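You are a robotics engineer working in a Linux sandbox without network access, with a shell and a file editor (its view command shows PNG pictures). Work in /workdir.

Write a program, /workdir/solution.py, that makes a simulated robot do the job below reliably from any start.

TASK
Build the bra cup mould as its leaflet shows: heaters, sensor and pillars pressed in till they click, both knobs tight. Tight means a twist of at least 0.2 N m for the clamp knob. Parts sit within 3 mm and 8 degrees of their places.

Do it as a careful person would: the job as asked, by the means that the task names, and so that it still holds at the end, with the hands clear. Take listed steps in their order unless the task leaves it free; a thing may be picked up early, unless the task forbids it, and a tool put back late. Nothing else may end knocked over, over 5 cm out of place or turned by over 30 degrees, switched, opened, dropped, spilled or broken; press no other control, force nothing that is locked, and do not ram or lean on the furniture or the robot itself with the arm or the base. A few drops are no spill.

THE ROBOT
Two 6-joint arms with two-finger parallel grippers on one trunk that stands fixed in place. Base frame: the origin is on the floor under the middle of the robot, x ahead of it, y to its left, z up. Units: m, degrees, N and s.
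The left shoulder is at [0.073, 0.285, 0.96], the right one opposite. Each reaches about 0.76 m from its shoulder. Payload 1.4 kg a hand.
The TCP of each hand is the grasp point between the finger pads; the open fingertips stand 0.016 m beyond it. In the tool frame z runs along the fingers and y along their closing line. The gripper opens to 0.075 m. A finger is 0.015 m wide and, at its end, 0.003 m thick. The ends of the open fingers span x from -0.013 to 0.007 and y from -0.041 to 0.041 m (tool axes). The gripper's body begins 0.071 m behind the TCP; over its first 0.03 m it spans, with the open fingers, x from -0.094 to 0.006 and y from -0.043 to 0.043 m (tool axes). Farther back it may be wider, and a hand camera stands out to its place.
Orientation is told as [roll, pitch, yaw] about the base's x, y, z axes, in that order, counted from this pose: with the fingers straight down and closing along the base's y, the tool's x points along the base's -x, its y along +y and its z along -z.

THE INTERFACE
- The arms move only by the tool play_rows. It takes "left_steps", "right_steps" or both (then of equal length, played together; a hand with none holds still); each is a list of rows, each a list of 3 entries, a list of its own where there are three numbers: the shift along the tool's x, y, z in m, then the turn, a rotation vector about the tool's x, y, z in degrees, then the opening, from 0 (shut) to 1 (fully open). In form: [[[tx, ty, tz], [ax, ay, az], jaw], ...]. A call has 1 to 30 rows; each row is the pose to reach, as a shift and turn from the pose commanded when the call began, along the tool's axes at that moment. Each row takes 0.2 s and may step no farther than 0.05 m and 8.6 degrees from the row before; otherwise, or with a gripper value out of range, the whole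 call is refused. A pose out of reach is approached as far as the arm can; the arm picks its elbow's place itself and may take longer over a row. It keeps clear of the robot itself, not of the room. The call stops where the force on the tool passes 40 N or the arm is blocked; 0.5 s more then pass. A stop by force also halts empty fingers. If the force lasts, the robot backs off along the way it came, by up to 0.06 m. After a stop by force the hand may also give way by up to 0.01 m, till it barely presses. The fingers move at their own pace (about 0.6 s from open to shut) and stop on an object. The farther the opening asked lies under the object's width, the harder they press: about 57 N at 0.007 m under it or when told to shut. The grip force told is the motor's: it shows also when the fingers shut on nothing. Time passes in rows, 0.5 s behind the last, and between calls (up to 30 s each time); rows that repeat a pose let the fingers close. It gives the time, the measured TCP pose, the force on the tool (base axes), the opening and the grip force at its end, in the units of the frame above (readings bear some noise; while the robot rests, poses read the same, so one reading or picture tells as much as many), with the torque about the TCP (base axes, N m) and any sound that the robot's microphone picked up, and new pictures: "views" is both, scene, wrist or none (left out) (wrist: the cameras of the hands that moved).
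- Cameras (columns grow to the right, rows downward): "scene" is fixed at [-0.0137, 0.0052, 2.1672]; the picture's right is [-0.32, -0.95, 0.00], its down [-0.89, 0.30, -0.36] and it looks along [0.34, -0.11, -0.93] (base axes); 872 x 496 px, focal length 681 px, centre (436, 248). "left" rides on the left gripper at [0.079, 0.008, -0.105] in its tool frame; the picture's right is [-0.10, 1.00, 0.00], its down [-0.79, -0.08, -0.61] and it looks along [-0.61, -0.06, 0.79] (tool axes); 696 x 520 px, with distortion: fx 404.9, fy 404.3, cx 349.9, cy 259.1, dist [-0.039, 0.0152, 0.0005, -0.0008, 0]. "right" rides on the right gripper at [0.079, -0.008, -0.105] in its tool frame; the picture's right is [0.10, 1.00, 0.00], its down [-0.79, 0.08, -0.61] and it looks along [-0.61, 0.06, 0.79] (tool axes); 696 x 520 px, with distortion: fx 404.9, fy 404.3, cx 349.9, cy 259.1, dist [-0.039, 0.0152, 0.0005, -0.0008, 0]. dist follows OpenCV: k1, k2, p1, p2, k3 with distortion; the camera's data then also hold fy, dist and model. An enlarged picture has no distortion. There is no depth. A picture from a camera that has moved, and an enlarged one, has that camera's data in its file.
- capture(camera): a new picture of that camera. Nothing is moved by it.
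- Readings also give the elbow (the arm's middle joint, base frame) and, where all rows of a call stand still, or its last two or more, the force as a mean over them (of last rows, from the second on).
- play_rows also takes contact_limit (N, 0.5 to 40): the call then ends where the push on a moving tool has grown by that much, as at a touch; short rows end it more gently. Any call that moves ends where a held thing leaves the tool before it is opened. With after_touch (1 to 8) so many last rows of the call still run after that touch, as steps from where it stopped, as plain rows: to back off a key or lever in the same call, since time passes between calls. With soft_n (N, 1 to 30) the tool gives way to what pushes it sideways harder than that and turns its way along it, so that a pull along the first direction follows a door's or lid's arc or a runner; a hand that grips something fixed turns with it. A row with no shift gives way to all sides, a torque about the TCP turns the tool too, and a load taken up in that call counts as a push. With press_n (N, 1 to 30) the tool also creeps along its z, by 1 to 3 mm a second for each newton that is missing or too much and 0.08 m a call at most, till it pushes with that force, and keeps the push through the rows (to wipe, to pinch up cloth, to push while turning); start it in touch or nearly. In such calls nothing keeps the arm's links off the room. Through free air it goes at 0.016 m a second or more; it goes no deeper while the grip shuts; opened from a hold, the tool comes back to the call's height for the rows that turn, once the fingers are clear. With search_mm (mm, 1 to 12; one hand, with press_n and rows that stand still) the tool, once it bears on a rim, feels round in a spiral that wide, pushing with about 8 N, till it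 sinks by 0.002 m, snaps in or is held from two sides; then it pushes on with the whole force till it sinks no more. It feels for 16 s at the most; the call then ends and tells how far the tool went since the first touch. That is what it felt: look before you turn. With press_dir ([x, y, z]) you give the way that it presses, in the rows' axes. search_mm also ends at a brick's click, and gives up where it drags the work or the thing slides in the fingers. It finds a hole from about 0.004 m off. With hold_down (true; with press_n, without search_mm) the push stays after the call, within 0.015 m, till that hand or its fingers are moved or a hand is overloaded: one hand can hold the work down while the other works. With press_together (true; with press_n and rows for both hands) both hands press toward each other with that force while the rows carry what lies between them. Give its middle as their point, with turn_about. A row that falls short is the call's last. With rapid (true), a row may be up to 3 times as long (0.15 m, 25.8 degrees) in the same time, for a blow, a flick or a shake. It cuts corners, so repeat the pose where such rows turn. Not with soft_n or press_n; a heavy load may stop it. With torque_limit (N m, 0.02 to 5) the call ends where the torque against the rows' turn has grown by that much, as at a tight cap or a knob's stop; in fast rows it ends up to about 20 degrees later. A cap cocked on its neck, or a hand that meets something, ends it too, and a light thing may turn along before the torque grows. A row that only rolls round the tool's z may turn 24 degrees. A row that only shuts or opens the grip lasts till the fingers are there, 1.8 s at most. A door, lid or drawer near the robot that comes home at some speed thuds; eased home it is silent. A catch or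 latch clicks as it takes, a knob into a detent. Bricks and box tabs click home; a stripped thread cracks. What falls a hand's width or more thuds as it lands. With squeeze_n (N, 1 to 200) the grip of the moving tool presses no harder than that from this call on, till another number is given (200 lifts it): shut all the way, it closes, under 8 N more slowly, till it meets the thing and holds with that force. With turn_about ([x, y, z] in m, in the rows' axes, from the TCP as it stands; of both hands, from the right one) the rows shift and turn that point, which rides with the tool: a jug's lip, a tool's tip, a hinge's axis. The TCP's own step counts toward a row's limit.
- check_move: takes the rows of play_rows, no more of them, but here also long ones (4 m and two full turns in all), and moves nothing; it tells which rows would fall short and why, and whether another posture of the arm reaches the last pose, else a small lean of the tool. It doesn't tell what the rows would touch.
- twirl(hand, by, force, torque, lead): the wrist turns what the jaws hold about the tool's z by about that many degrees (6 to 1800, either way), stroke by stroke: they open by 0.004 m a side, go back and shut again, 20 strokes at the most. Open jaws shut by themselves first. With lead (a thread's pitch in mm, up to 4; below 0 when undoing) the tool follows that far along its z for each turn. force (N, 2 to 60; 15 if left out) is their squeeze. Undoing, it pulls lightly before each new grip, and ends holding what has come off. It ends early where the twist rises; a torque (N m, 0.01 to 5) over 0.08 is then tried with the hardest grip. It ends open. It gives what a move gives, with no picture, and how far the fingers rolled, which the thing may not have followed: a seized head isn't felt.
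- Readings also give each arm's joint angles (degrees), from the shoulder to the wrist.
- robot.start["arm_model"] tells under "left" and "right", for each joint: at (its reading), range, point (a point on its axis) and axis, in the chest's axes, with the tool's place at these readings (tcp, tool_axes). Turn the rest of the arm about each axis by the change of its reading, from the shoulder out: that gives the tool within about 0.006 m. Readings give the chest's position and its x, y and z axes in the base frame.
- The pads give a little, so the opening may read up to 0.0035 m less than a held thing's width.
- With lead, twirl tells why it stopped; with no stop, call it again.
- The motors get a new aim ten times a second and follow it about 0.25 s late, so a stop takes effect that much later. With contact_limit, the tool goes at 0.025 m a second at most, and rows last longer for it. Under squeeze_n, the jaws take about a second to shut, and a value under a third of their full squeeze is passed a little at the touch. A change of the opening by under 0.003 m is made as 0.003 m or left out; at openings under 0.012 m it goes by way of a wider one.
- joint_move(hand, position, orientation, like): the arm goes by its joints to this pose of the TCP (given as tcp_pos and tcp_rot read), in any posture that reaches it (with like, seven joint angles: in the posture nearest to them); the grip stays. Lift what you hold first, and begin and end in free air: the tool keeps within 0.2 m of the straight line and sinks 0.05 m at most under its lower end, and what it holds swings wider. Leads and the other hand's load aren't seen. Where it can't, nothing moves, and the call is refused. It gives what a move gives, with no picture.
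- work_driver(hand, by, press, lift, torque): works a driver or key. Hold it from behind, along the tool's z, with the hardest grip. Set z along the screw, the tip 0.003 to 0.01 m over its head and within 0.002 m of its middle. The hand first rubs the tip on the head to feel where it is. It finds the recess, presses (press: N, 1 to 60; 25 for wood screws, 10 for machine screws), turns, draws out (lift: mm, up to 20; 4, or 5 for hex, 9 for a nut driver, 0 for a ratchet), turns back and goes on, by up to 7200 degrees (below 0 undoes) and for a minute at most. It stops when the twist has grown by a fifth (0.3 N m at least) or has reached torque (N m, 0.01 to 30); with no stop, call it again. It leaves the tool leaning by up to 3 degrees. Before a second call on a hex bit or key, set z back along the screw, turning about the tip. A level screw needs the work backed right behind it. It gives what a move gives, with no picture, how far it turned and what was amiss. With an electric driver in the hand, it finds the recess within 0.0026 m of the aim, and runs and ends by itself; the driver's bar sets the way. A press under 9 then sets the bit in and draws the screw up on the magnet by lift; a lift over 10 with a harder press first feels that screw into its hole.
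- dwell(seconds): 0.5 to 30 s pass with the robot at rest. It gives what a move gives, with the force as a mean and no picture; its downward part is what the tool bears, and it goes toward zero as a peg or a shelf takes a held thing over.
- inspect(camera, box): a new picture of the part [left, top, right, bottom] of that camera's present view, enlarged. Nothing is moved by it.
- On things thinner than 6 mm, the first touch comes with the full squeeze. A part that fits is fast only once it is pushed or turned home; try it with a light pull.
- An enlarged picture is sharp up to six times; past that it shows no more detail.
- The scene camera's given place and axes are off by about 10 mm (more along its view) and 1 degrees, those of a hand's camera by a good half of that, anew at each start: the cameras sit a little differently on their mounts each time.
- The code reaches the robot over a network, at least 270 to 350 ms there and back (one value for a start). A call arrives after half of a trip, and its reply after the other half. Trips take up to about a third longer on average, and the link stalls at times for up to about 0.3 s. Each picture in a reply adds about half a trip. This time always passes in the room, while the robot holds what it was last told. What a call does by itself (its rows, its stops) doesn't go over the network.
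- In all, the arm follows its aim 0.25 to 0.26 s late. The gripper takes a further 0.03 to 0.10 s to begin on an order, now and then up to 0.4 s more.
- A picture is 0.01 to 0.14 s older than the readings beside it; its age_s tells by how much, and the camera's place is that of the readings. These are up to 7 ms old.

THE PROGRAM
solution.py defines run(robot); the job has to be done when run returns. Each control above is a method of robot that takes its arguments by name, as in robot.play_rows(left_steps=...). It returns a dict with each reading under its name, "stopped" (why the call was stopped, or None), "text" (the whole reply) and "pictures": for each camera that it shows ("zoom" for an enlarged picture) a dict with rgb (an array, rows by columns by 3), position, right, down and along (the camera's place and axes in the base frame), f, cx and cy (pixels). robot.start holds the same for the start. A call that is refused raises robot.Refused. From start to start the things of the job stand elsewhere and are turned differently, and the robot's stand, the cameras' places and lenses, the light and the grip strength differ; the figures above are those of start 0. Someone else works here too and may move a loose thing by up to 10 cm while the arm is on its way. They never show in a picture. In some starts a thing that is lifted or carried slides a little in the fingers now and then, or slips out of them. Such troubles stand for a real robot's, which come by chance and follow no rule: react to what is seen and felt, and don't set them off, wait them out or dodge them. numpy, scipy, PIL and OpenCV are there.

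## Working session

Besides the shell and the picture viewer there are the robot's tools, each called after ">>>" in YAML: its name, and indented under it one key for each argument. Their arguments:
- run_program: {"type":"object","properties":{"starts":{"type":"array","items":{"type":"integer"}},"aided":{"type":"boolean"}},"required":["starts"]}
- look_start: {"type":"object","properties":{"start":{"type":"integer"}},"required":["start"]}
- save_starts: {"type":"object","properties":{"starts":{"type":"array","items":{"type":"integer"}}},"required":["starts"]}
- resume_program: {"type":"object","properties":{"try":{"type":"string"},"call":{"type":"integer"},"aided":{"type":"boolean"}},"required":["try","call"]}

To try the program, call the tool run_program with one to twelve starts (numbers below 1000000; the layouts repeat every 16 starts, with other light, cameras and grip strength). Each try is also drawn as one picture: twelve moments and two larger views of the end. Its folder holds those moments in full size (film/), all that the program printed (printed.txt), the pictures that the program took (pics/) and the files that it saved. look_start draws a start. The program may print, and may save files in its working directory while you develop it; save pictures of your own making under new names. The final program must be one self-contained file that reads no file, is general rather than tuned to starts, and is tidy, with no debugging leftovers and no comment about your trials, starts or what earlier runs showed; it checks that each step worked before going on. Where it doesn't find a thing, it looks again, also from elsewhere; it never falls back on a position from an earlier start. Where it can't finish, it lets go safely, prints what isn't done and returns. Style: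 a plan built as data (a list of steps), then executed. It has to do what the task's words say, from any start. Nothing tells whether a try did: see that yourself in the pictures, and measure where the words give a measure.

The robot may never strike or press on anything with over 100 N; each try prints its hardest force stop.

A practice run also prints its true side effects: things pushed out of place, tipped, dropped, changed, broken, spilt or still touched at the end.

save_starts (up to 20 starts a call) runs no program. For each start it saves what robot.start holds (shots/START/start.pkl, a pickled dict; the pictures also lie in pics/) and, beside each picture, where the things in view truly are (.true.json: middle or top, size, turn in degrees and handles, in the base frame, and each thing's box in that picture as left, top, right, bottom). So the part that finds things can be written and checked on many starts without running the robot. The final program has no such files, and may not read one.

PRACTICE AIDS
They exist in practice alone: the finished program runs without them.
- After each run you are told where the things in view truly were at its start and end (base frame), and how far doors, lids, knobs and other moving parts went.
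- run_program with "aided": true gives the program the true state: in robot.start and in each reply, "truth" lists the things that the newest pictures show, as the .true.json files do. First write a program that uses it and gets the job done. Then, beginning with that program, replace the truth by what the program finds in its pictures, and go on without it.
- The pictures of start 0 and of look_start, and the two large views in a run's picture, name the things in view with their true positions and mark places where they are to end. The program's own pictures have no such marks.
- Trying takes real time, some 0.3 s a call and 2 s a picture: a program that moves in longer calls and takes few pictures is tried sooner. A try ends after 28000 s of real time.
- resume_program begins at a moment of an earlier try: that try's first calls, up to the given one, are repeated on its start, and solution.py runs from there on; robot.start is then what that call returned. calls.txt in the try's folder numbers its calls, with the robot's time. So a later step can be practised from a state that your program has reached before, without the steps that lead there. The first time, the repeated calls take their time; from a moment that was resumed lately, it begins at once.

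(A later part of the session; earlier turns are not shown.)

```bash
cd /workdir; cat dev/src/00_head.py dev/src/10_geometry.py dev/src/20_picture.py
```

```text
"""Builds the bra cup mould of the leaflet with two soft arms.

The world frame is the robot's base frame, levelled on the mould's plate. All lengths are in
metres and all angles in radians. Poses are 4 x 4 matrices, or stacks of them.
"""
import contextlib
import itertools
from dataclasses import dataclass, field, replace
from functools import cached_property, lru_cache

import cv2
import numpy as np
from scipy.optimize import least_squares
from scipy.spatial import cKDTree
from scipy.spatial.transform import Rotation

MM = 0.001
DEG = np.pi / 180
TABLE = 0.74
X, Y, Z = np.eye(3)


class Trouble(Exception):
    """A step did not work as meant."""
# ------------------------------------------------------------------ geometry


def unit(v):
    return v / np.maximum(np.linalg.norm(v, axis=-1, keepdims=True), 1e-12)


def shift(x=0.0, y=0.0, z=0.0):
    x, y, z = np.broadcast_arrays(x, y, z)
    T = np.tile(np.eye(4), x.shape + (1, 1))
    T[..., 0, 3], T[..., 1, 3], T[..., 2, 3] = x, y, z
    return T


def rot(axis, angle):
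    """Turn about the x, y or z axis."""
    i, j = {"x": (1, 2), "y": (2, 0), "z": (0, 1)}[axis]
    T = np.tile(np.eye(4), np.shape(angle) + (1, 1))
    T[..., i, i] = T[..., j, j] = np.cos(angle)
    T[..., j, i], T[..., i, j] = np.sin(angle), -np.sin(angle)
    return T


def pose(position, axes):
    T = shift(*position)
    T[:3, :3] = axes
    return T


def inverse(T):
    return np.linalg.inv(T)


def apply(T, points):
    return points @ np.swapaxes(T[..., :3, :3], -1, -2) + T[..., None, :3, 3]


def moved(T, twist):
    """T shifted by twist[:3] and turned about its own origin by twist[3:], in world axes."""
    return pose(T[:3, 3] + twist[:3], Rotation.from_rotvec(twist[3:]).as_matrix() @ T[:3, :3])


def difference(A, B):
    """The twist that takes B to A."""
    turn = Rotation.from_matrix(A[..., :3, :3] @ np.swapaxes(B[..., :3, :3], -1, -2)).as_rotvec()
    return np.concatenate([A[..., :3, 3] - B[..., :3, 3], turn], -1)


def between(A, B, count):
    """Poses on the straight way from A to B, without A."""
    twist = difference(B, A)
    return np.array([moved(A, twist * k / count) for k in range(1, count + 1)])


def raised(T, height):
    return shift(z=height) @ T


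def flat(T, height=0.0):
    """The pose laid level at a height."""
    return shift(*T[:2, 3], height) @ rot("z", np.arctan2(T[1, 0], T[0, 0]))


def angle_between(a, b):
    return np.arccos(np.clip(np.sum(unit(a) * unit(b), -1), -1, 1))


def tool_axes(heading, tilt, spin=0.0):
    """Fingers down, leaning by tilt toward heading with the camera below, then spun."""
    return rot("z", heading) @ rot("y", np.pi - tilt) @ rot("z", spin)


def grid(*values):
    return [v.ravel() for v in np.meshgrid(*values, indexing="ij")]


class Solids:
    """A set of boxes and cylinders, with signed distances and sight lines."""

    def __init__(self, poses=(), halves=(), rounds=()):
        self.poses = np.reshape(poses, (-1, 4, 4))
        self.halves = np.reshape(halves, (-1, 3))
        self.rounds = np.array(rounds, bool)

    def __add__(self, other):
        return Solids(np.r_[self.poses, other.poses], np.r_[self.halves, other.halves],
                      np.r_[self.rounds, other.rounds])

    def at(self, T):
        return Solids(T @ self.poses, self.halves, self.rounds)

    def distance(self, points, far=0.06):
        """Distance of each point from the nearest solid, told up to far."""
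        cloud = points.reshape(-1, 3)
        result = np.full(len(cloud), far)
        x, y, z = np.ascontiguousarray(cloud.T)
        for T, half, is_round in zip(self.poses, self.halves, self.rounds):
            span = np.abs(T[:3, :3]) @ half + far
            near = np.flatnonzero((np.abs(z - T[2, 3]) < span[2]) & (np.abs(x - T[0, 3]) < span[0])
                                  & (np.abs(y - T[1, 3]) < span[1]))
            if len(near):
                local = np.abs((cloud[near] - T[:3, 3]) @ T[:3, :3])
                if is_round:
                    local[:, 0], local[:, 1] = np.hypot(local[:, 0], local[:, 1]), -1.0
                out = local - half
                gap = np.linalg.norm(np.maximum(out, 0), axis=1) + np.minimum(out.max(1), 0)
                result[near] = np.minimum(result[near], gap)
        return result.reshape(points.shape[:-1])

    def hide(self, points, eye, depth=0.3 * MM):
        """Which points lie behind a solid that is shrunk by depth, seen from the eye."""
        axes, half = self.poses[:, :3, :3], (self.halves - depth)[:, None]
        start = (points - self.poses[:, None, :3, 3]) @ axes
        way = (eye - points) @ axes + 1e-12
        enter, leave = (-start - half * np.sign(way)) / way, (-start + half * np.sign(way)) / way
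        a, b = np.sum(way[..., :2] ** 2, 2), np.sum((start * way)[..., :2], 2)
        root = np.sqrt(np.maximum(b * b - a * (np.sum(start[..., :2] ** 2, 2) - half[..., 0] ** 2), 0))
        enter[self.rounds, :, :2] = ((-b - root) / a)[self.rounds, :, None]
        leave[self.rounds, :, :2] = ((-b + root) / a)[self.rounds, :, None]
        return np.any(np.maximum(enter.max(2), 0.002) < np.minimum(leave.min(2), 0.9), 0)


def box(x, y, z):
    """A box from its three ranges."""
    span = np.array([x, y, z], float)
    return Solids([shift(*span.mean(1))], [(span[:, 1] - span[:, 0]) / 2], [False])


def cylinder(radius, z, x=0.0, y=0.0):
    return Solids([shift(x, y, (z[0] + z[1]) / 2)], [[radius, radius, (z[1] - z[0]) / 2]], [True])
# ------------------------------------------------------------------ pictures and outline fitting

EDGE = 0.012


def given_place(data):
    """The camera's pose as the robot tells it."""
    axes = np.stack([data["right"], data["down"], data["along"]], 1)
    return pose(data["position"], Rotation.from_matrix(axes).as_matrix())


class Picture:
    """A pinhole picture and the pose of its camera in the world."""

    def __init__(self, rgb, f, centre, place):
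        self.rgb, self.f, self.centre, self.place = rgb, f, np.array(centre, float), place
        self.tone = cv2.GaussianBlur(np.log(rgb.astype(np.float32) + 25), (0, 0), 0.8)
        self.screen = Solids()
        self.clear = np.pad(np.ones(np.subtract(rgb.shape[:2], 8), np.uint8), 4)

    @classmethod
    def of(cls, data, place):
        rgb, f = np.ascontiguousarray(data["rgb"]), data["f"]
        cx, cy = data["cx"] - 0.5, data["cy"] - 0.5
        if np.any(data.get("dist", 0)):
            lens = np.array([[f, 0, cx], [0, data.get("fy", f), cy], [0, 0, 1]])
            pinhole = np.array([[f, 0, cx], [0, f, cy], [0, 0, 1]])
            maps = cv2.initUndistortRectifyMap(lens, np.array(data["dist"], float), None, pinhole,
                                               rgb.shape[1::-1], cv2.CV_32FC1)
            rgb = cv2.remap(rgb, *maps, cv2.INTER_CUBIC, borderMode=cv2.BORDER_REPLICATE)
        return cls(rgb, f, (cx, cy), place)

    @property
    def eye(self):
        return self.place[:3, 3]

    def project(self, points):
        local = (points - self.eye) @ self.place[:3, :3]
        return local[..., :2] / np.maximum(local[..., 2:], 1e-3) * self.f + self.centre

    def sees(self, pixels):
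        u, v = pixels[..., 0], pixels[..., 1]
        return (u > 4) & (v > 4) & (u < self.clear.shape[1] - 5) & (v < self.clear.shape[0] - 5)

    def on_level(self, pixels, height):
        """Where the sight lines of these pixels cross a level plane."""
        slopes = (pixels - self.centre) / self.f
        rays = np.concatenate([slopes, np.ones_like(slopes[..., :1])], -1) @ self.place[:3, :3].T
        return self.eye + rays * (height - self.eye[2]) / np.minimum(rays[..., 2:], -1e-3)

    def pixel_size(self, point):
        return max((point - self.eye) @ self.place[:3, 2], 0.7 * np.linalg.norm(point - self.eye)) / self.f

    def sample(self, image, pixels):
        """Values of an image of this picture's size at a 2-d array of pixels."""
        return cv2.remap(image, pixels.astype(np.float32), None, cv2.INTER_LINEAR,
                         borderMode=cv2.BORDER_REPLICATE)

    def edges(self, pixels, normals, signs, reach):
        """Offset along each normal of the best edge within reach, and its strength."""
        step = 0.5
        offsets = np.arange(-np.ceil(reach / step) - 2, np.ceil(reach / step) + 3) * step
        line = pixels[:, None] + normals[:, None] * offsets[:, None]
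        side = normals[:, None, ::-1] * [1.2, -1.2]
        tone = sum(self.sample(self.tone, line + k * side) for k in (-1, 0, 1)) / 3
        slope = (tone[:, 2:] - tone[:, :-2]) / (2 * step)
        strength = np.sqrt(np.mean(slope ** 2, 2))
        strength[slope.mean(2) * signs[:, None] < 0] *= 0.1
        left, middle, right = strength[:, :-2], strength[:, 1:-1], strength[:, 2:]
        offsets = offsets[2:-2]
        merit = np.sqrt(middle) * np.exp(-0.5 * (offsets / reach) ** 2)
        best = np.arange(len(pixels)), (merit * ((middle >= left) & (middle >= right))).argmax(1)
        a, b, c = left[best], middle[best], right[best]
        fine = np.clip(0.5 * (a - c) / np.minimum(a - 2 * b + c, -1e-6), -0.5, 0.5)
        gaps = offsets[best[1]] + fine * step
        found = (pixels + normals * gaps[:, None])[:, None] + side * np.array([-2, -1, 0, 1, 2])[:, None]
        tone = self.sample(self.tone, found)
        ripple = np.sqrt(np.mean((tone[:, 2:] - tone[:, :-2]) ** 2, (1, 2))) / 2.4
        return gaps, np.maximum(b - 1.5 * ripple, 0) * ((b >= a) & (b >= c))

    def cover(self, solids):
        """Take the parts of the picture that lie behind these boxes out of sight."""
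        self.screen += solids
        for T, half in zip(solids.poses, solids.halves):
            corners = apply(T, np.stack(grid(*[np.linspace(-h, h, 5) for h in half]), 1))
            corners = corners[(corners - self.eye) @ self.place[:3, 2] > 0.02]
            if len(corners):
                cv2.fillConvexPoly(self.clear, cv2.convexHull(self.project(corners).astype(np.int32)), 0)
        return self

    @cached_property
    def open_view(self):
        """Where a small thing shows whole."""
        return cv2.erode(self.clear, disc(24))

    @cached_property
    def blueness(self):
        """How blue each pixel is, from 0 to 1, with the gaps in a coil closed."""
        excess = self.tone[..., 2] - self.tone[..., 0]
        return cv2.morphologyEx(np.clip((excess - np.median(excess) - 0.25) / 0.3, 0, 1), cv2.MORPH_CLOSE, disc(9))

    def blue_things(self):
        """This picture with nothing in it but the shadows of its blue things."""
        grey = cv2.pyrDown(220 - 150 * self.blueness).astype(np.uint8)
        return Picture(np.dstack([grey] * 3), self.f / 2, self.centre / 2, self.place).cover(self.screen)

    @cached_property
    def edge_ways(self):
        """For eight directions, how plainly an edge runs that way, from 0 to 100."""
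        across, down = (cv2.Sobel(self.tone, -1, *order) / 8 for order in ((1, 0), (0, 1)))
        xx, xy, yy = (cv2.transform(a * b, np.full((1, 3), 1 / 3)) for a, b in ((across, across), (across, down), (down, down)))
        strength = 100 * np.clip(np.sqrt(xx + yy) / (3 * EDGE), 0, 1)
        ways = np.float32([(np.cos(k * np.pi / 8), np.sin(k * np.pi / 8)) for k in range(8)])
        return [(strength * cv2.pow((s * s * xx - 2 * s * c * xy + c * c * yy) / (xx + yy + 1e-9), 8)).astype(np.uint8) for c, s in ways]


@lru_cache(maxsize=16)
def edge_maps(picture, slack):
    """For eight directions, how much more plainly than others an edge runs that way within some pixels."""
    maps = np.array([sum(cv2.dilate(way, disc(r)) for r in (slack // 2, slack)) // 2 for way in picture.edge_ways])
    return (maps.view(np.int8) - (maps.sum(0, np.int16) // 16).astype(np.int8)) * picture.clear.view(np.int8)


def disc(radius):
    return cv2.getStructuringElement(cv2.MORPH_ELLIPSE, (2 * radius + 1, 2 * radius + 1))


@dataclass
class Shape:
    """A body: solids that fill it and the lines that show in pictures.

    rings are (x, y, z, radius, sign, bevel) about the z axis, with sign 1 where they are darker inside.
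    cones are (x, y, z0, radius0, z1, radius1) and show by their flanks. lines are pairs of points.
    Of a shadow only the outer edge shows.
    """
    solids: Solids
    rings: list = field(default_factory=list)
    cones: list = field(default_factory=list)
    lines: list = field(default_factory=list)
    shadow: bool = False

    def plus(self, other, at):
        """This shape with another one standing at a point."""
        x, y, z = at
        return Shape(self.solids + other.solids.at(shift(*at)),
                     self.rings + [np.add(ring, (x, y, z, 0, 0, 0)) for ring in other.rings],
                     self.cones + [np.add(cone, (x, y, z, 0, z, 0)) for cone in other.cones],
                     self.lines + [np.add(line, at) for line in other.lines])

    def outline(self, T, eye, spacing):
        """Points, tangents and contrast signs of the lines at pose T, hidden ones too."""
        eye = apply(inverse(T), eye[None])[0]
        parts = []

        def add_line(a, b):
            count = min(max(int(np.linalg.norm(b - a) / spacing), 2), 40)
            along = (np.arange(count)[:, None] + 0.5) / count
            parts.append((a + (b - a) * along, np.tile(unit(b - a), (count, 1)), np.zeros(count)))

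        for x, y, z, radius, sign, bevel in self.rings:
            count = min(max(int(2 * np.pi * radius / spacing), 12), 96)
            angle = np.arange(count)[:, None] * 2 * np.pi / count
            out = np.cos(angle) * X + np.sin(angle) * Y
            if self.shadow:
                out = out[(out @ (eye - [x, y, z]) > radius) != ((eye[2] > z) == (z > self.solids.poses[0, 2, 3]))]
            aside = np.abs(out @ (eye - [x, y, z]) - radius)[:, None]
            share = aside / (aside + abs(eye[2] - z) + 1e-9)
            parts.append(([x, y, z] + (radius - share * abs(bevel)) * out - (1 - share) * bevel * Z, np.cross(Z, out),
                          np.full(len(out), sign * np.sign(eye[2] - z))))
        for x, y, z0, r0, z1, r1 in self.cones:
            cosine = (r0 + (eye[2] - z0) * (r1 - r0) / (z1 - z0)) / max(np.hypot(eye[0] - x, eye[1] - y), 1e-6)
            if abs(cosine) < 0.9:
                for sense in (-1, 1):
                    angle = np.arctan2(eye[1] - y, eye[0] - x) + sense * np.arccos(cosine)
                    out = np.array([np.cos(angle), np.sin(angle), 0])
                    add_line([x, y, z0] + r0 * out, [x, y, z1] + r1 * out)
        for a, b in self.lines:
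            add_line(np.array(a, float), np.array(b, float))
        points, tangents, signs = (np.concatenate(column) for column in zip(*parts))
        return apply(T, points), tangents @ T[:3, :3].T, signs

    def trace(self, picture, T, others=None):
        """The visible outline at pose T: world points, pixels, normals and signs."""
        points, tangents, signs = self.outline(T, picture.eye, 3 * picture.pixel_size(T[:3, 3]))
        pixels = picture.project(points)
        run = picture.project(points + 0.1 * MM * tangents) - pixels
        normals = unit(run)[:, ::-1] * [-1, 1]
        seen = picture.sees(pixels) & (np.hypot(*run.T) * ((points - picture.eye) @ picture.place[:3, 2]) > 0.032 * MM * picture.f)
        seen[seen] = ~self.solids.at(T).hide(points[seen], picture.eye)
        seen[seen] = ~(picture.screen + (others or Solids())).hide(points[seen], picture.eye, -0.9 * MM)
        return points[seen], pixels[seen], normals[seen], signs[seen]


@dataclass
class Fit:
    """A fitted pose, the share of the visible outline that lies on edges, and its size."""
    pose: np.ndarray
    support: float
    count: int

    @property
    def merit(self):
        return self.support ** 2 * self.count ** 0.25


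def freedom(shifts, turns, axes=np.eye(3)):
    """Twists by which a pose may be expected to be off, along and about these axes."""
    twists = np.zeros((6, 6))
    twists[:3, :3], twists[3:, 3:] = axes * np.multiply(shifts, MM), axes * np.multiply(turns, DEG)
    return twists


def fit_outline(pictures, shape, start, twists, reach, others=None):
    """Move a shape along the twists till its outline lies on the pictures' edges."""
    amounts, T, found = np.zeros(twists.shape[1]), start, Fit(start, 0.0, 0)
    for share in (1.0, 0.6, 0.3, 0.1, 0.0):
        rows, gaps, strengths, widths, bearings = [], [], [], [], []
        for picture in pictures:
            points, pixels, normals, signs = shape.trace(picture, T, others)
            if len(points) < 4:
                continue
            width = max(2.0, share * reach / picture.pixel_size(T[:3, 3]))
            gap, strength = picture.edges(pixels, normals, signs, width)
            local = (points - picture.eye) @ picture.place[:3, :3]
            pull = np.c_[normals, -np.sum(normals * local[:, :2], 1) / local[:, 2]] * picture.f / local[:, 2:]
            pull = pull @ picture.place[:3, :3].T
            rows.append(np.c_[pull, np.cross(points - T[:3, 3], pull)] @ twists)
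            gaps.append(gap), strengths.append(strength), widths.append(np.full(len(gap), width))
            bearings.append(np.arctan2(normals[:, 1], normals[:, 0]) % np.pi // (np.pi / 6))
        if not rows:
            return found
        rows, gaps, strengths, widths, bearings = map(np.concatenate, (rows, gaps, strengths, widths, bearings))
        trust = np.clip(strengths / (3 * EDGE), 0, 1) ** 2
        step = np.zeros_like(amounts)
        for tightness in (1.0, 0.5, 0.3, 0.3):
            weight = trust / (1 + ((gaps - rows @ step) / (tightness * widths)) ** 2) ** 2 / (0.4 * widths) ** 2
            step = np.linalg.solve(rows.T * weight @ rows + np.eye(len(step)), rows.T * weight @ gaps - amounts)
        amounts = amounts + step
        T = moved(start, twists @ amounts)
        rarity = 1 / (np.sum(bearings[:, None] == bearings, 1) + 0.15 * len(gaps))
        found = Fit(T, np.average((strengths > 0.6 * EDGE) & (np.abs(gaps - rows @ step) < 1.0), weights=rarity), len(gaps))
    return found


def outline_scores(picture, shape, poses, offsets, slack):
    """How well a shape's outline meets the picture's edges, for each pose and each shift of it."""
    pixel = picture.pixel_size(poses[0][:3, 3])
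    maps = edge_maps(picture, int(np.clip(round(slack / pixel), 1, 10)))
    (rows, columns), axes = picture.clear.shape, picture.place[:3, :3]
    shifts = np.float32(offsets @ axes).T[:, :, None]
    scores = []
    for T in poses:
        points, tangents, _ = shape.outline(T, picture.eye, max(4 * pixel, 2 * slack))
        run = picture.project(points + 0.1 * MM * tangents) - picture.project(points)
        directions = np.round(np.arctan2(run[:, 1], run[:, 0]) / (np.pi / 8)).astype(np.int32) % 8
        x, y, z = np.float32((points - picture.eye) @ axes).T[:, None] + shifts
        scale = float(picture.f) / np.maximum(z, 0.01)
        u = np.clip(x * scale + float(picture.centre[0] + 0.5), 0, columns - 1).astype(np.int32)
        v = np.clip(y * scale + float(picture.centre[1] + 0.5), 0, rows - 1).astype(np.int32)
        at = v * columns + u
        scores.append(maps.take(at + directions * rows * columns).sum(1) / (picture.clear.take(at).sum(1) + 0.3 * len(points)))
    return np.array(scores) / 100


def search_outline(pictures, shape, poses, offsets, slack, count):
    """The few shifted poses at which a shape's outline best meets the pictures' edges."""
    scores = sum(outline_scores(picture, shape, poses, offsets, slack) for picture in pictures)
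    return [(scores[k].max(), shift(*offsets[scores[k].argmax()]) @ poses[k]) for k in np.argsort(-scores.max(1))[:count]]


def dark_holes(picture, height):
    """Middles (as complex numbers) and diameters of the round dark spots on a level plane."""
    grey = cv2.GaussianBlur(picture.rgb.max(2), (0, 0), 0.7)
    middles, sizes = [], []
    for level in np.geomspace(14, 130, 9):
        for contour in cv2.findContours((grey < level).astype(np.uint8), cv2.RETR_LIST, cv2.CHAIN_APPROX_NONE)[0]:
            if not 10 <= len(contour) <= 500 or cv2.contourArea(contour, True) > 0:
                continue
            rim = (picture.on_level(contour[:, 0].astype(float), height)[:, :2] / MM).astype(np.float32)
            (x, y), (short, long), _ = cv2.fitEllipse(rim)
            if 3 < short and long < min(40, 1.5 * short) and cv2.contourArea(rim) > 0.72 * short * long:
                middle = complex(x, y) * MM
                size = (short + long) / 2 * MM + picture.pixel_size(np.array([x * MM, y * MM, height]))
                twins = [k for k, m in enumerate(middles) if abs(m - middle) < 3 * MM]
                if twins:
                    middles[twins[0]], sizes[twins[0]] = middle, size
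                else:
                    middles.append(middle), sizes.append(size)
    return np.array(middles), np.array(sizes)


def match_holes(picture, pattern, height, slack, near=None):
    """Find a pattern of (x, y, radius) holes: the pose, and the pixels of the matched holes."""
    seen, sizes = dark_holes(picture, height)
    if len(seen) < 4:
        return None, {}
    model = pattern[:, 0] + 1j * pattern[:, 1]
    alike = np.abs(np.log(sizes[:, None] / 2 / pattern[:, 2])) < 0.35
    spot, hole = np.nonzero(alike)
    a, b = np.triu_indices(len(spot), 1)
    a, b = a[hole[a] != hole[b]], b[hole[a] != hole[b]]
    turn = (seen[spot[a]] - seen[spot[b]]) / (model[hole[a]] - model[hole[b]])
    origin = seen[spot[a]] - turn * model[hole[a]]
    keep = np.abs(np.abs(turn) - 1) < slack
    if near is not None:
        keep &= (np.abs(origin - complex(*near[:2, 3])) < 0.09) & (np.abs(turn - complex(*near[:2, 0])) < 0.35)
    if not keep.any():
        return None, {}
    turn, origin = turn[keep], origin[keep]
    gaps = np.abs((turn[:, None] * model + origin[:, None])[:, None] - seen[:, None]) + ~alike
    tolerance = 2 * MM + 0.05 * slack
    best = (np.maximum(0, 1 - (gaps.min(1) / tolerance) ** 2).sum(1) + 0.2 * turn.real).argmax()
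    pixels = picture.project(np.c_[seen.real, seen.imag, np.full(len(seen), height)])
    matched = {k: pixels[gap.argmin()] for k, gap in enumerate(gaps[best].T) if gap.min() < tolerance}
    return shift(origin[best].real, origin[best].imag, height) @ rot("z", np.angle(turn[best])), matched
```

```bash
cd /workdir; cat dev/src/30_arm.py dev/src/40_models.py
```

```text
# ------------------------------------------------------------------ the arms

SHOULDER, UPPER_ARM, FOREARM, WRIST, HAND_LENGTH, HAND_OFFSET = 0.02, 0.264, 0.2522, 0.074, 0.1663, 0.044
ELBOW_BEND = 13.76 * DEG
JOINT_RANGE = np.array([[-146, -86.8, 4, -86.8, -86.8, -116.8], [171, 116.8, 174, 86.8, 86.8, 116.8]]) * DEG
STIFFNESS = np.array([80.0, 80.0, 80.0, 10.0, 10.0, 10.0])
FRICTION = np.array([0.24, 0.85, 0.6, 0.4, 0.46, 0.42]) * DEG
AIM_NOISE = 0.35 * DEG
GEAR_GIVE = np.array([0.05, 0.07, 0.03, 0.4, 0.2, 0.0]) * DEG
GEAR_PLAY = np.array([0.2, 0.0, 0.0, 0.08, 0.07, 0.07]) * DEG
PLAY_TORQUE = np.array([0.2, 0.2, 0.2, 0.04, 0.04, 0.04])
LINK_MASSES = np.array([1.24, 0.85, 0.46, 0.35, 0.55])
# How far off may be: the base's place and turn, the joint zeros, the camera's place and turn.
ERROR_SIZES = np.repeat([20 * MM, 1.5 * DEG, 3 * DEG, 3 * DEG, 7 * MM, 0.4 * DEG], 3)
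FULL_OPENING = 0.075


def link_frames(q):
    """Frames at the shoulder, the elbow, the two wrist joints and the TCP, in the arm's base."""
    q = np.moveaxis(q, -1, 0)
    shoulder = rot("z", q[0]) @ shift(SHOULDER) @ rot("y", q[1])
    elbow = shoulder @ shift(z=UPPER_ARM) @ rot("y", q[2] - ELBOW_BEND)
    pitch = elbow @ shift(z=FOREARM) @ rot("y", q[3] + ELBOW_BEND)
    yaw = pitch @ shift(z=WRIST) @ rot("x", q[4])
    return shoulder, elbow, pitch, yaw, yaw @ rot("z", q[5]) @ shift(HAND_OFFSET, 0, HAND_LENGTH)


def forward(q):
    return link_frames(q)[-1]


def backward(T):
    """Joint angles for TCP poses in the arm's base; not a number where out of reach."""
    wrist = (T @ shift(-HAND_OFFSET, 0, -HAND_LENGTH))[..., :3, 3]
    heading = np.arctan2(wrist[..., 1], wrist[..., 0])
    turned = rot("z", -heading) @ T
    pitch = np.arctan2(turned[..., 0, 2], turned[..., 2, 2]) % (2 * np.pi)
    yaw = -np.arcsin(np.clip(turned[..., 1, 2], -1, 1))
    rolled = rot("x", -yaw) @ rot("y", -pitch) @ turned
    out = np.hypot(wrist[..., 0], wrist[..., 1]) - SHOULDER - WRIST * np.sin(pitch)
    up = wrist[..., 2] - WRIST * np.cos(pitch)
    cosine = (out ** 2 + up ** 2 - UPPER_ARM ** 2 - FOREARM ** 2) / (2 * UPPER_ARM * FOREARM)
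    bend = np.arccos(np.where(np.abs(cosine) < 1, cosine, np.nan))
    lift = np.arctan2(out, up) - np.arctan2(FOREARM * np.sin(bend), UPPER_ARM + FOREARM * np.cos(bend))
    return np.stack([heading, lift, bend + ELBOW_BEND, pitch - lift - bend - ELBOW_BEND, yaw,
                     np.arctan2(rolled[..., 1, 0], rolled[..., 0, 0])], -1)


def joint_axes(q):
    """A point on each joint's axis, the axes, and the TCP pose."""
    shoulder, elbow, pitch, yaw, tcp = link_frames(q)
    points = np.array([np.zeros(3)] + [T[:3, 3] for T in (shoulder, elbow, pitch, yaw, yaw)])
    return points, np.array([Z, shoulder[:3, 1], elbow[:3, 1], pitch[:3, 1], yaw[:3, 0], yaw[:3, 2]]), tcp


def jacobian(q):
    points, axes, tcp = joint_axes(q)
    return np.c_[np.cross(axes, tcp[:3, 3] - points), axes].T


def holding_torque(q):
    """The torques with which the motors bear the arm's own weight."""
    p, axes, tcp = joint_axes(q)
    centres = np.array([(p[1] + p[2]) / 2, 0.45 * p[2] + 0.55 * p[3], 0.2 * p[3] + 0.8 * p[4], p[4],
                        p[4] + tcp[:3, :3] @ [0.005, 0, 0.085]])
    arms = np.cross(centres[None] - p[:, None], 9.81 * Z) * LINK_MASSES[:, None]
    return np.triu(np.einsum("jmk,jk->jm", arms, axes), -1).sum(1)


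def gear_slip(q, command):
    """How far the links trail what the motors read."""
    torque = STIFFNESS * (command - q) + holding_torque(q)
    return GEAR_GIVE * torque + GEAR_PLAY * np.tanh(torque / PLAY_TORQUE)


class Arm:
    """One arm: its calibrated kinematics, and moves that allow for its friction and softness.

    Joint angles are those of the links; only `motors` and `command` are as the motors read them.
    """

    def __init__(self, robot, side):
        self.robot, self.side = robot, side
        self.sign = 1 if side == "right" else -1
        self.mirror = np.array([self.sign, 1, 1, 1, self.sign, self.sign])
        self.limits = np.sort(JOINT_RANGE * self.mirror, 0)
        self.given_base = shift(0.06, -0.3 * self.sign, 0.96)
        self.errors, self.views = np.zeros(18), []
        self.read(robot.start)
        self.given_mount = inverse(self.given_base @ forward(self.motors)) @ given_place(robot.start["pictures"][side])
        self.command = self.motors.copy()
        self.opening = FULL_OPENING
        self.lags = np.array([-FRICTION, FRICTION])
        self.rising = np.ones(6, bool)
        self.held = self.grasp = None
        self.loaded = self.lost = False
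        self.heard = ""

    def read(self, reply):
        angles = np.delete(reply[self.side + "_joint angles"], 2) - np.array([0, 0, 0, 0, 90, 0])
        axes = Rotation.from_euler("xyz", reply[self.side + "_tcp_rot"], degrees=True).as_matrix()
        tcp = pose(reply[self.side + "_tcp_pos"], axes) @ rot("y", np.pi)
        self.motors = np.nanmean([angles * DEG * self.mirror, backward(inverse(self.given_base) @ tcp)], 0)
        self.width = reply[self.side + "_width"]
        self.reply = reply

    def call(self, control, **arguments):
        try:
            self.read(getattr(self.robot, control)(**arguments))
        except self.robot.Refused as refusal:
            raise Trouble(f"the {self.side} arm refused a move: {refusal}") from refusal
        self.heard += str(self.reply.get("heard") or "")
        return self.reply

    @property
    def base(self):
        return moved(self.given_base, self.errors[:6])

    @property
    def joints(self):
        return self.motors + self.errors[6:12] - gear_slip(self.motors, self.command)

    @property
    def tool(self):
        return self.base @ forward(self.joints)

    @property
    def mount(self):
        return moved(self.given_mount, self.errors[12:])

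    def solve(self, T):
        return backward(inverse(self.base) @ T)

    def room(self, q):
        """The least angle left to a joint's limit; below zero where out of reach."""
        motors = q - self.errors[6:12]
        room = np.minimum(motors - self.limits[0], self.limits[1] - motors)
        room[..., 2] = np.minimum(room[..., 2], np.minimum(q[..., 2], motors[..., 2]) - ELBOW_BEND - 12 * DEG)
        return np.nan_to_num(room.min(-1), nan=-1.0)

    def calibrate(self, place):
        """Refit the arm's errors, given where its camera truly is now."""
        self.views.append((self.motors - gear_slip(self.motors, self.command), place))
        joints, places = map(np.array, zip(*self.views))

        def misfit(sizes):
            errors = sizes * ERROR_SIZES
            camera = moved(self.given_base, errors[:6]) @ forward(joints + errors[6:12]) @ moved(self.given_mount, errors[12:])
            off = difference(camera @ shift(z=0.2), places @ shift(z=0.2))
            return np.r_[(off / np.repeat([0.5 * MM, 0.12 * DEG], 3)).ravel(), sizes]

        self.errors = least_squares(misfit, self.errors / ERROR_SIZES, loss="soft_l1", f_scale=2.0).x * ERROR_SIZES

    def resync(self):
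        """Make the commanded pose known again, by an absolute move to where the arm is."""
        T = self.given_base @ forward(self.motors)
        angles = Rotation.from_matrix((T @ rot("y", np.pi))[:3, :3]).as_euler("xyz", degrees=True)
        command = self.motors.copy()
        self.call("joint_move", hand=self.side, position=T[:3, 3].tolist(), orientation=angles.tolist())
        self.command, self.lost = command, False

    def send(self, commands, **options):
        """Play motor commands as rows, split where they are too long."""
        steps, last = [], self.command
        for command in np.clip(commands, self.limits[0] + 0.3 * DEG, self.limits[1] - 0.3 * DEG):
            command[2] = max(command[2], ELBOW_BEND + 4 * DEG)
            for count in range(1, 80):
                part = np.linspace(last, command, count + 1)
                poses = forward(part)
                twists = difference(poses[1:], poses[:-1])
                if (np.linalg.norm(twists.reshape(-1, 2, 3), axis=2) < [0.045, 8 * DEG]).all():
                    break
            steps += list(part[1:])
            last = command
        while steps:
            count = next(n for n in range(min(30, len(steps)), 0, -1)
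                         if np.abs(steps[n - 1] - self.command).sum() < 170 * DEG or n == 1)
            part, steps = np.array(steps[:count]), steps[count:]
            twists = difference(inverse(forward(self.command)) @ forward(part), np.eye(4))
            rows = [[t[:3].tolist(), (t[3:] / DEG).tolist(), self.opening / FULL_OPENING] for t in twists]
            self.call("play_rows", **{self.side + "_steps": rows}, **options)
            self.command = part[-1]
            if self.reply["stopped"] or "short by" in self.reply["text"]:
                self.command, self.lost = self.motors.copy(), True
                raise Trouble(f"the {self.side} arm was stopped: {self.reply['stopped'] or 'out of reach'}")

    def burden(self, q):
        """The wrench with which the tool bears what it carries."""
        if not self.loaded:
            return np.zeros(6)
        weight = 9.81 * self.held.kind.mass * Z
        lever = forward(q)[:3, :3] @ (inverse(self.grasp.pose) @ shift(z=self.held.kind.middle))[:3, 3]
        return np.r_[weight, np.cross(lever, weight)]

    def follow(self, path, wrench=np.zeros(6), learn=True, **options):
        """Lead the links along joint angles, pushing with a wrench (or one for each point).

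        Each motor that has to move is told to go farther by the lag that its friction causes. In free
        air the lag is learnt from where the arm comes to rest.
        """
        last, commands = self.joints, []
        idle = np.abs(path - last).max(0) < 0.17 * DEG
        for q, push in zip(path, np.broadcast_to(wrench, (len(path), 6))):
            self.rising = np.where(np.abs(q - last) > 0.15 * DEG, q > last, self.rising)
            last = np.where(np.abs(q - last) > 0.15 * DEG, q, last)
            lag = np.where(idle, self.lags.mean(0), np.where(self.rising, self.lags[1], self.lags[0]))
            lag = lag + jacobian(q).T @ (push + self.burden(q)) / STIFFNESS
            commands.append(q - self.errors[6:12] + gear_slip(q, q + lag) + lag)
        self.send(np.array(commands), **options)
        if learn:
            miss = np.clip(path[-1] - self.joints, -2 * DEG, 2 * DEG)
            miss = 0.5 * miss - 0.35 * np.clip(miss, -AIM_NOISE, AIM_NOISE)
            self.lags += miss * np.where([~self.rising, self.rising], 1.0, 0.7)
            middle = np.clip(self.lags.mean(0), -4 * DEG, 4 * DEG)
            half = np.clip((self.lags[1] - self.lags[0]) / 2, 0.5 * FRICTION, 1.6 * FRICTION)
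            self.lags = np.array([middle - half, middle + half])

    def reach(self, poses):
        path = self.solve(poses)
        if self.room(path).min() < -0.5 * DEG:
            raise Trouble(f"the {self.side} arm does not reach")
        return path

    def line(self, T, step=0.015, **options):
        """Move the tool straight to a pose."""
        twist = difference(T, self.tool)
        count = int(max(np.linalg.norm(twist[:3]) / step, np.linalg.norm(twist[3:]) / (5 * DEG))) + 1
        self.follow(self.reach(between(self.tool, T, count)), **options)

    def push(self, poses, forces):
        """Lead the tool through poses where it may touch things, with a force at each."""
        self.follow(self.reach(np.array(poses)), np.c_[forces, np.zeros((len(poses), 3))], learn=False)

    def relax(self):
        """Stop pushing, and bear no load."""
        self.loaded = False
        calm = self.motors + self.lags.mean(0)
        self.send(np.linspace(self.command, calm, 2 + int(np.abs(calm - self.command).max() / (3 * DEG)))[1:])

    def miss(self, T):
        """How far the fingers are from a pose."""
        twist = difference(T, self.tool)
        return np.linalg.norm(twist[:3]) + 0.02 * np.linalg.norm(twist[3:])

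    def settle(self, T, tolerance=1.5 * MM, tries=3):
        for _ in range(tries):
            if self.miss(T) < tolerance:
                break
            self.line(T)

    def grip(self, opening, **options):
        self.opening = float(np.clip(opening, 0, FULL_OPENING))
        self.send(np.array([self.command]), **options)
        return self.width

    def look(self, box=None):
        """A picture of the hand's camera, enlarged where a box is given."""
        if box is None:
            data = self.robot.capture(camera=self.side)["pictures"][self.side]
        else:
            data = self.robot.inspect(camera=self.side, box=[float(v) for v in box])["pictures"]["zoom"]
        return Picture.of(data, self.tool @ self.mount)
# ------------------------------------------------------------------ the parts


def rectangle(x, y, z):
    corners = [(x, y, z), (-x, y, z), (-x, -y, z), (x, -y, z)]
    return list(zip(corners, corners[1:] + corners[:1]))


def slab(x, y, z, holes=(), dark=1):
    """A block from its half sizes and its range in z, with (x, y, radius) holes; all in mm."""
    x, y, z = x * MM, y * MM, np.multiply(z, MM)
    return Shape(box((-x, x), (-y, y), z), [(a * MM, b * MM, z[1], r * MM, dark, 0) for a, b, r in holes],
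                 lines=rectangle(x, y, z[1]))


def turned(profile, rings):
    """A round body from its (radius, z) profile and the (radius, z, bevel) rings that show, in mm."""
    shape = Shape(Solids(), [np.multiply((0, 0, z, r, 0, bevel), MM) for r, z, bevel in rings])
    for (r0, z0), (r1, z1) in itertools.pairwise(np.multiply(profile, MM)):
        if z1 > z0 + 2.5 * MM:
            shape.cones.append((0, 0, z0, r0, z1, r1))
        if z1 > z0:
            steps = np.linspace((r0, z0), (r1, z1), int(abs(r1 - r0) / (4 * MM)) + 2)
            for low, high in itertools.pairwise(steps):
                shape.solids += cylinder(min(low[0], high[0]), (low[1], high[1]))
    return shape


def headed(pin, head):
    """A pin with a head, from their radii in mm."""
    return turned([(pin - 0.7, 0), (pin, 1), (pin, 17), (head, 17), (head, 35.5), (head - 1.4, 37)],
                  [(pin, 0, -0.9), (pin, 17, 0), (head, 17, 0), (head, 37, 1.4)])


@dataclass
class Grasp:
    """The tool's pose on a part, the width held, the opening beforehand and a cost.

    A grasp that is not firm serves only to move a part over the table.
    """
    pose: np.ndarray
    width: float
    opening: float
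    cost: float = 0.0
    firm: bool = True


def pinch(at, lean, bite, width, cost=0.0, play=16):
    """Fingers that lean about their closing line and reach past a point by bite; in mm and degrees."""
    T = at @ tool_axes(0, lean * DEG) @ shift(-1.0 * MM, 0, (bite - 16) * MM)
    return Grasp(T, width * MM, min((width + play) * MM, FULL_OPENING), cost)


def low_bite(depth, tilt):
    """The bite that takes the fingertips' lowest corner a depth below the point, at a tilt."""
    return (depth - 6 * abs(np.sin(tilt * DEG))) / np.cos(tilt * DEG)


def rod_grasps(radius, height, bite, lying_height):
    """Grasps of a round part: from above while it stands, and by the fingertips while it lies."""
    grasps = []
    for play, cost in ((16, 0.0), (9, 0.4)):
        grasps += [pinch(shift(z=height * MM), lean, bite, 2 * radius, cost, play) for lean in (-30, -15, 0, 15, 30, 40, 50, 58)]
        grasps += [pinch(shift(z=lying_height * MM), lean, low_bite(radius - 1.2, abs(lean) - 90), 2 * radius, cost + 0.3, play)
                   for lean in (-115, -90, -65, -45, -37, 56, 70, 90, 115, 143)]
    return grasps


def rest_pose(height, tilt, spot):
    """A part tilted by some degrees, with the point spot of its axis at a height; in mm."""
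    return shift(z=height * MM) @ rot("y", tilt * DEG) @ shift(z=-spot * MM)


@dataclass(eq=False)
class Kind:
    """A kind of thing: how it looks, how it may lie about and how it may be held.

    tint names its colour and size is how wide that shows. rests tell its poses on a level surface, and
    symmetry by how many degrees it may be turned about its axis.
    """
    name: str
    count: int
    shape: Shape
    tint: str
    size: float
    rests: list
    grasps: list = field(default_factory=list)
    squeeze: float = 200
    mass: float = 0.0
    symmetry: int = 15

    @property
    def round(self):
        return self.symmetry < 180

    @property
    def small(self):
        return self.size < 0.03

    @property
    def middle(self):
        return self.rests[0][2] * MM

    @property
    def radius(self):
        return self.shape.solids.halves[:, 0].max()

    @property
    def length(self):
        return np.max(self.shape.solids.poses[:, 2, 3] + self.shape.solids.halves[:, 2])

    @property
    def spread(self):
        """How widely and in what steps its outline is sought round a first guess, in mm."""
        return (32, 4) if not self.tint else (4.5, 2.25) if self.small else (20, 5) if self.round else (72, 8)

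    @property
    def spins(self):
        return rot("z", np.arange(0, 360, self.symmetry) * DEG)


PLATE_TOP = TABLE + 21 * MM
FRAME_TOP = PLATE_TOP + 52 * MM
PILLAR_HOLES = [(62, 122), (62, -122), (-62, 122), (-62, -122)]
HEATER_HOLES = [(66, 64), (66, -64), (-66, 64), (-66, -64)]
DIE_HOLES = [(0, -64), (0, 64)]
SENSOR_HOLES = [(-30, 0)]
STUDS = [(62, 0), (-62, 0)]
PLATE_HOLES = [(*at, radius) for holes, radius in ((PILLAR_HOLES, 6), (HEATER_HOLES, 5.1), (DIE_HOLES, 15.2), (SENSOR_HOLES, 3.1))
               for at in holes]
STUD = turned([(4, 0), (4, 65), (3, 66)], [(4, 66, 1)])
PLATE = Kind("plate", 1, slab(80, 138, (-21, 0), PLATE_HOLES).plus(STUD, (62 * MM, 0, 0)).plus(STUD, (-62 * MM, 0, 0)), "", 0.16,
             [(21, 0, 0)], symmetry=360)
HEATER = Kind("heater", 4, headed(5, 8), "white", 14 * MM,
              [(8, 90, 27), (10, 180, 27)], rod_grasps(8, 29, 6, 27))
SENSOR = Kind("sensor", 1, headed(3, 6.5), "yellow", 12 * MM,
              [(6.5, 90, 27), (10, 180, 27)], rod_grasps(6.5, 29, 6, 27))
PILLAR = Kind("pillar", 4, turned([(4, 0), (6, 2), (6, 83), (4, 85)], [(6, 0, -2), (6, 83, 0), (4, 85, 0)]), "", 12 * MM,
              [(6, 90, 42.5)], rod_grasps(6, 66, 13, 58), mass=0.07)
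SPRING = Kind("spring", 4, turned([(10, 0), (10, 46)], [(10, 0, 0), (10, 46, 0), (6.6, 46, 0)]), "blue", 18 * MM,
              [(23, 0, 23), (10, 90, 23)], rod_grasps(10, 35, 9, 30), squeeze=25)
SPRING_SHADOW = replace(turned([(9.8, 1), (9.8, 44)], [(9.8, 1, 0), (9.8, 44, 0)]), shadow=True)
KNOB = Kind("knob", 2, turned([(9, 0), (9, 4), (14, 4), (14, 14)], [(14, 4, 0), (14, 14, 0), (4.3, 14, 0)]), "black", 22 * MM,
            [(10, 0, 10)], [pinch(shift(z=11 * MM), lean, low_bite(9, lean), 28, cost, play)
                           for play, cost in ((16, 0.0), (9, 0.4)) for lean in (-20, -10, 0, 10, 20, 30, 40, 47, 53)])
DIE = Kind("die", 2, turned([(14.7, 0), (14.7, 11), (26, 14.5), (41, 27.5), (49.5, 41), (52, 56)], [(52, 56, 0), (46.8, 56, 0)]), "steel", 0.07,
           [(30, 0, 28), (40, 0, 28), (31, 22, 28), (30, 43, 28)],
           [pinch(shift(0, side * 48 * MM, 48 * MM) @ rot("x", -side * 10 * DEG), lean, 10, 7, max(0, -1 - lean / 10), 20)
            for side in (-1, 1) for lean in range(-40, 51, 10)], mass=0.2)
FRAME_HOLES = [(*at, radius) for holes, radius in ((PILLAR_HOLES, 6.5), (STUDS, 4.9), (DIE_HOLES, 48.4)) for at in holes]
FRAME = Kind("frame", 1, slab(80, 138, (0, 6), FRAME_HOLES, 0).plus(slab(23, 7.5, (6, 28)), (0, 0, 0)), "red", 0.16,
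             [(6, 0, 6), (18, 0, 6)],
             [pinch(shift(z=19 * MM) @ rot("z", turn * DEG), lean, low_bite(10, lean), width, cost)
              for turn, width, cost in ((0, 15, 0.0), (90, 46, 0.3)) for lean in range(-30, 51, 10)], mass=0.4, symmetry=180)
RACK_PILLARS = [(35, y) for y in (100, 50, 0, -50)]
RACK_HOLES = {HEATER: [(-35, y) for y in (100, 50, 0, -50)], SENSOR: [(0, -100)], PILLAR: RACK_PILLARS}
RACK = Kind("rack", 1, slab(60, 125, (-22, 0), [(*at, 6.15) for at in RACK_HOLES[HEATER]] + [(0, -100, 4.1)]), "wood", 0.12,
            [(22, 0, 0)], symmetry=360)
DIE_RACK = Kind("die rack", 1, slab(41, 120, (-22, 0), [(0, -70, 16.5), (0, 70, 16.5)]), "wood", 0.07,
                [(22, 0, 0)], symmetry=360)
# Seats in a host: their places, the height of the part's lowest tip there and how deep it goes, in mm.
SEATS = {(PLATE, HEATER): (HEATER_HOLES, -17, 17), (PLATE, SENSOR): (SENSOR_HOLES, -17, 17),
         (PLATE, PILLAR): (PILLAR_HOLES, -16, 16), (PLATE, DIE): (DIE_HOLES, -10, 10),
         (PLATE, SPRING): (PILLAR_HOLES, 0, 69), (PLATE, FRAME): ([(0, 0)], 46, 23), (PLATE, KNOB): (STUDS, 59.5, 7),
         (RACK, HEATER): (RACK_HOLES[HEATER], -17, 17), (RACK, SENSOR): (RACK_HOLES[SENSOR], -17, 17),
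         (RACK, PILLAR): (RACK_PILLARS, -17.5, 17.5), (DIE_RACK, DIE): ([(0, -70), (0, 70)], -10, 10)}
SNAPS = (HEATER, SENSOR, PILLAR)
PARTS = (HEATER, SENSOR, PILLAR, DIE, SPRING, FRAME, KNOB)

# The leaflet stands on the middle of its foot. Its edges and ruled lines run between (y, z) ends, in mm.
LEAFLET_SETBACK, TABLE_DEPTH = 0.385, 0.595
LEAFLET_LEAN = rot("y", 29.5 * DEG)
LEAFLET_LINES = ([[(y, low), (y, 260)] for y, low in ((-210, 0), (-101, 96), (0, 8), (101, 96), (210, 0))]
                 + [[(-210, z), (210, z)] for z in (0, 96, 185)] + [[(-41, 12), (-41, 80)], [(-41, 80), (-158, 80)]])
LEAFLET = Shape(box((0, 0.15), (-0.21, 0.21), (0, 0.3)).at(LEAFLET_LEAN),
                lines=[apply(LEAFLET_LEAN, np.c_[[0, 0], ends] * MM) for ends in LEAFLET_LINES])
# What the arms keep off round the table, seen from the plate: other work, a shelf and a column.
NEIGHBOURS = (box((-0.4, 0.5), (-1.3, -0.69), (-0.1, 0.19)) + box((0.37, 0.9), (-1.3, 1.0), (-0.1, 0.2))
              + box((-0.035, 0.6), (0.535, 1.0), (-0.7, 1.2)))
WIDE_LEAFLET = box((0, 0.15), (-0.28, 0.28), (0, 0.3)).at(shift(0.11, 0, -0.021) @ LEAFLET_LEAN)
TRUNK = box((-0.3, 0.1), (-0.1, 0.1), (0.0, 1.6)) + cylinder(0.08, (0.9, 1.04), 0.06, 0.3) + cylinder(0.08, (0.9, 1.04), 0.06, -0.3)
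```

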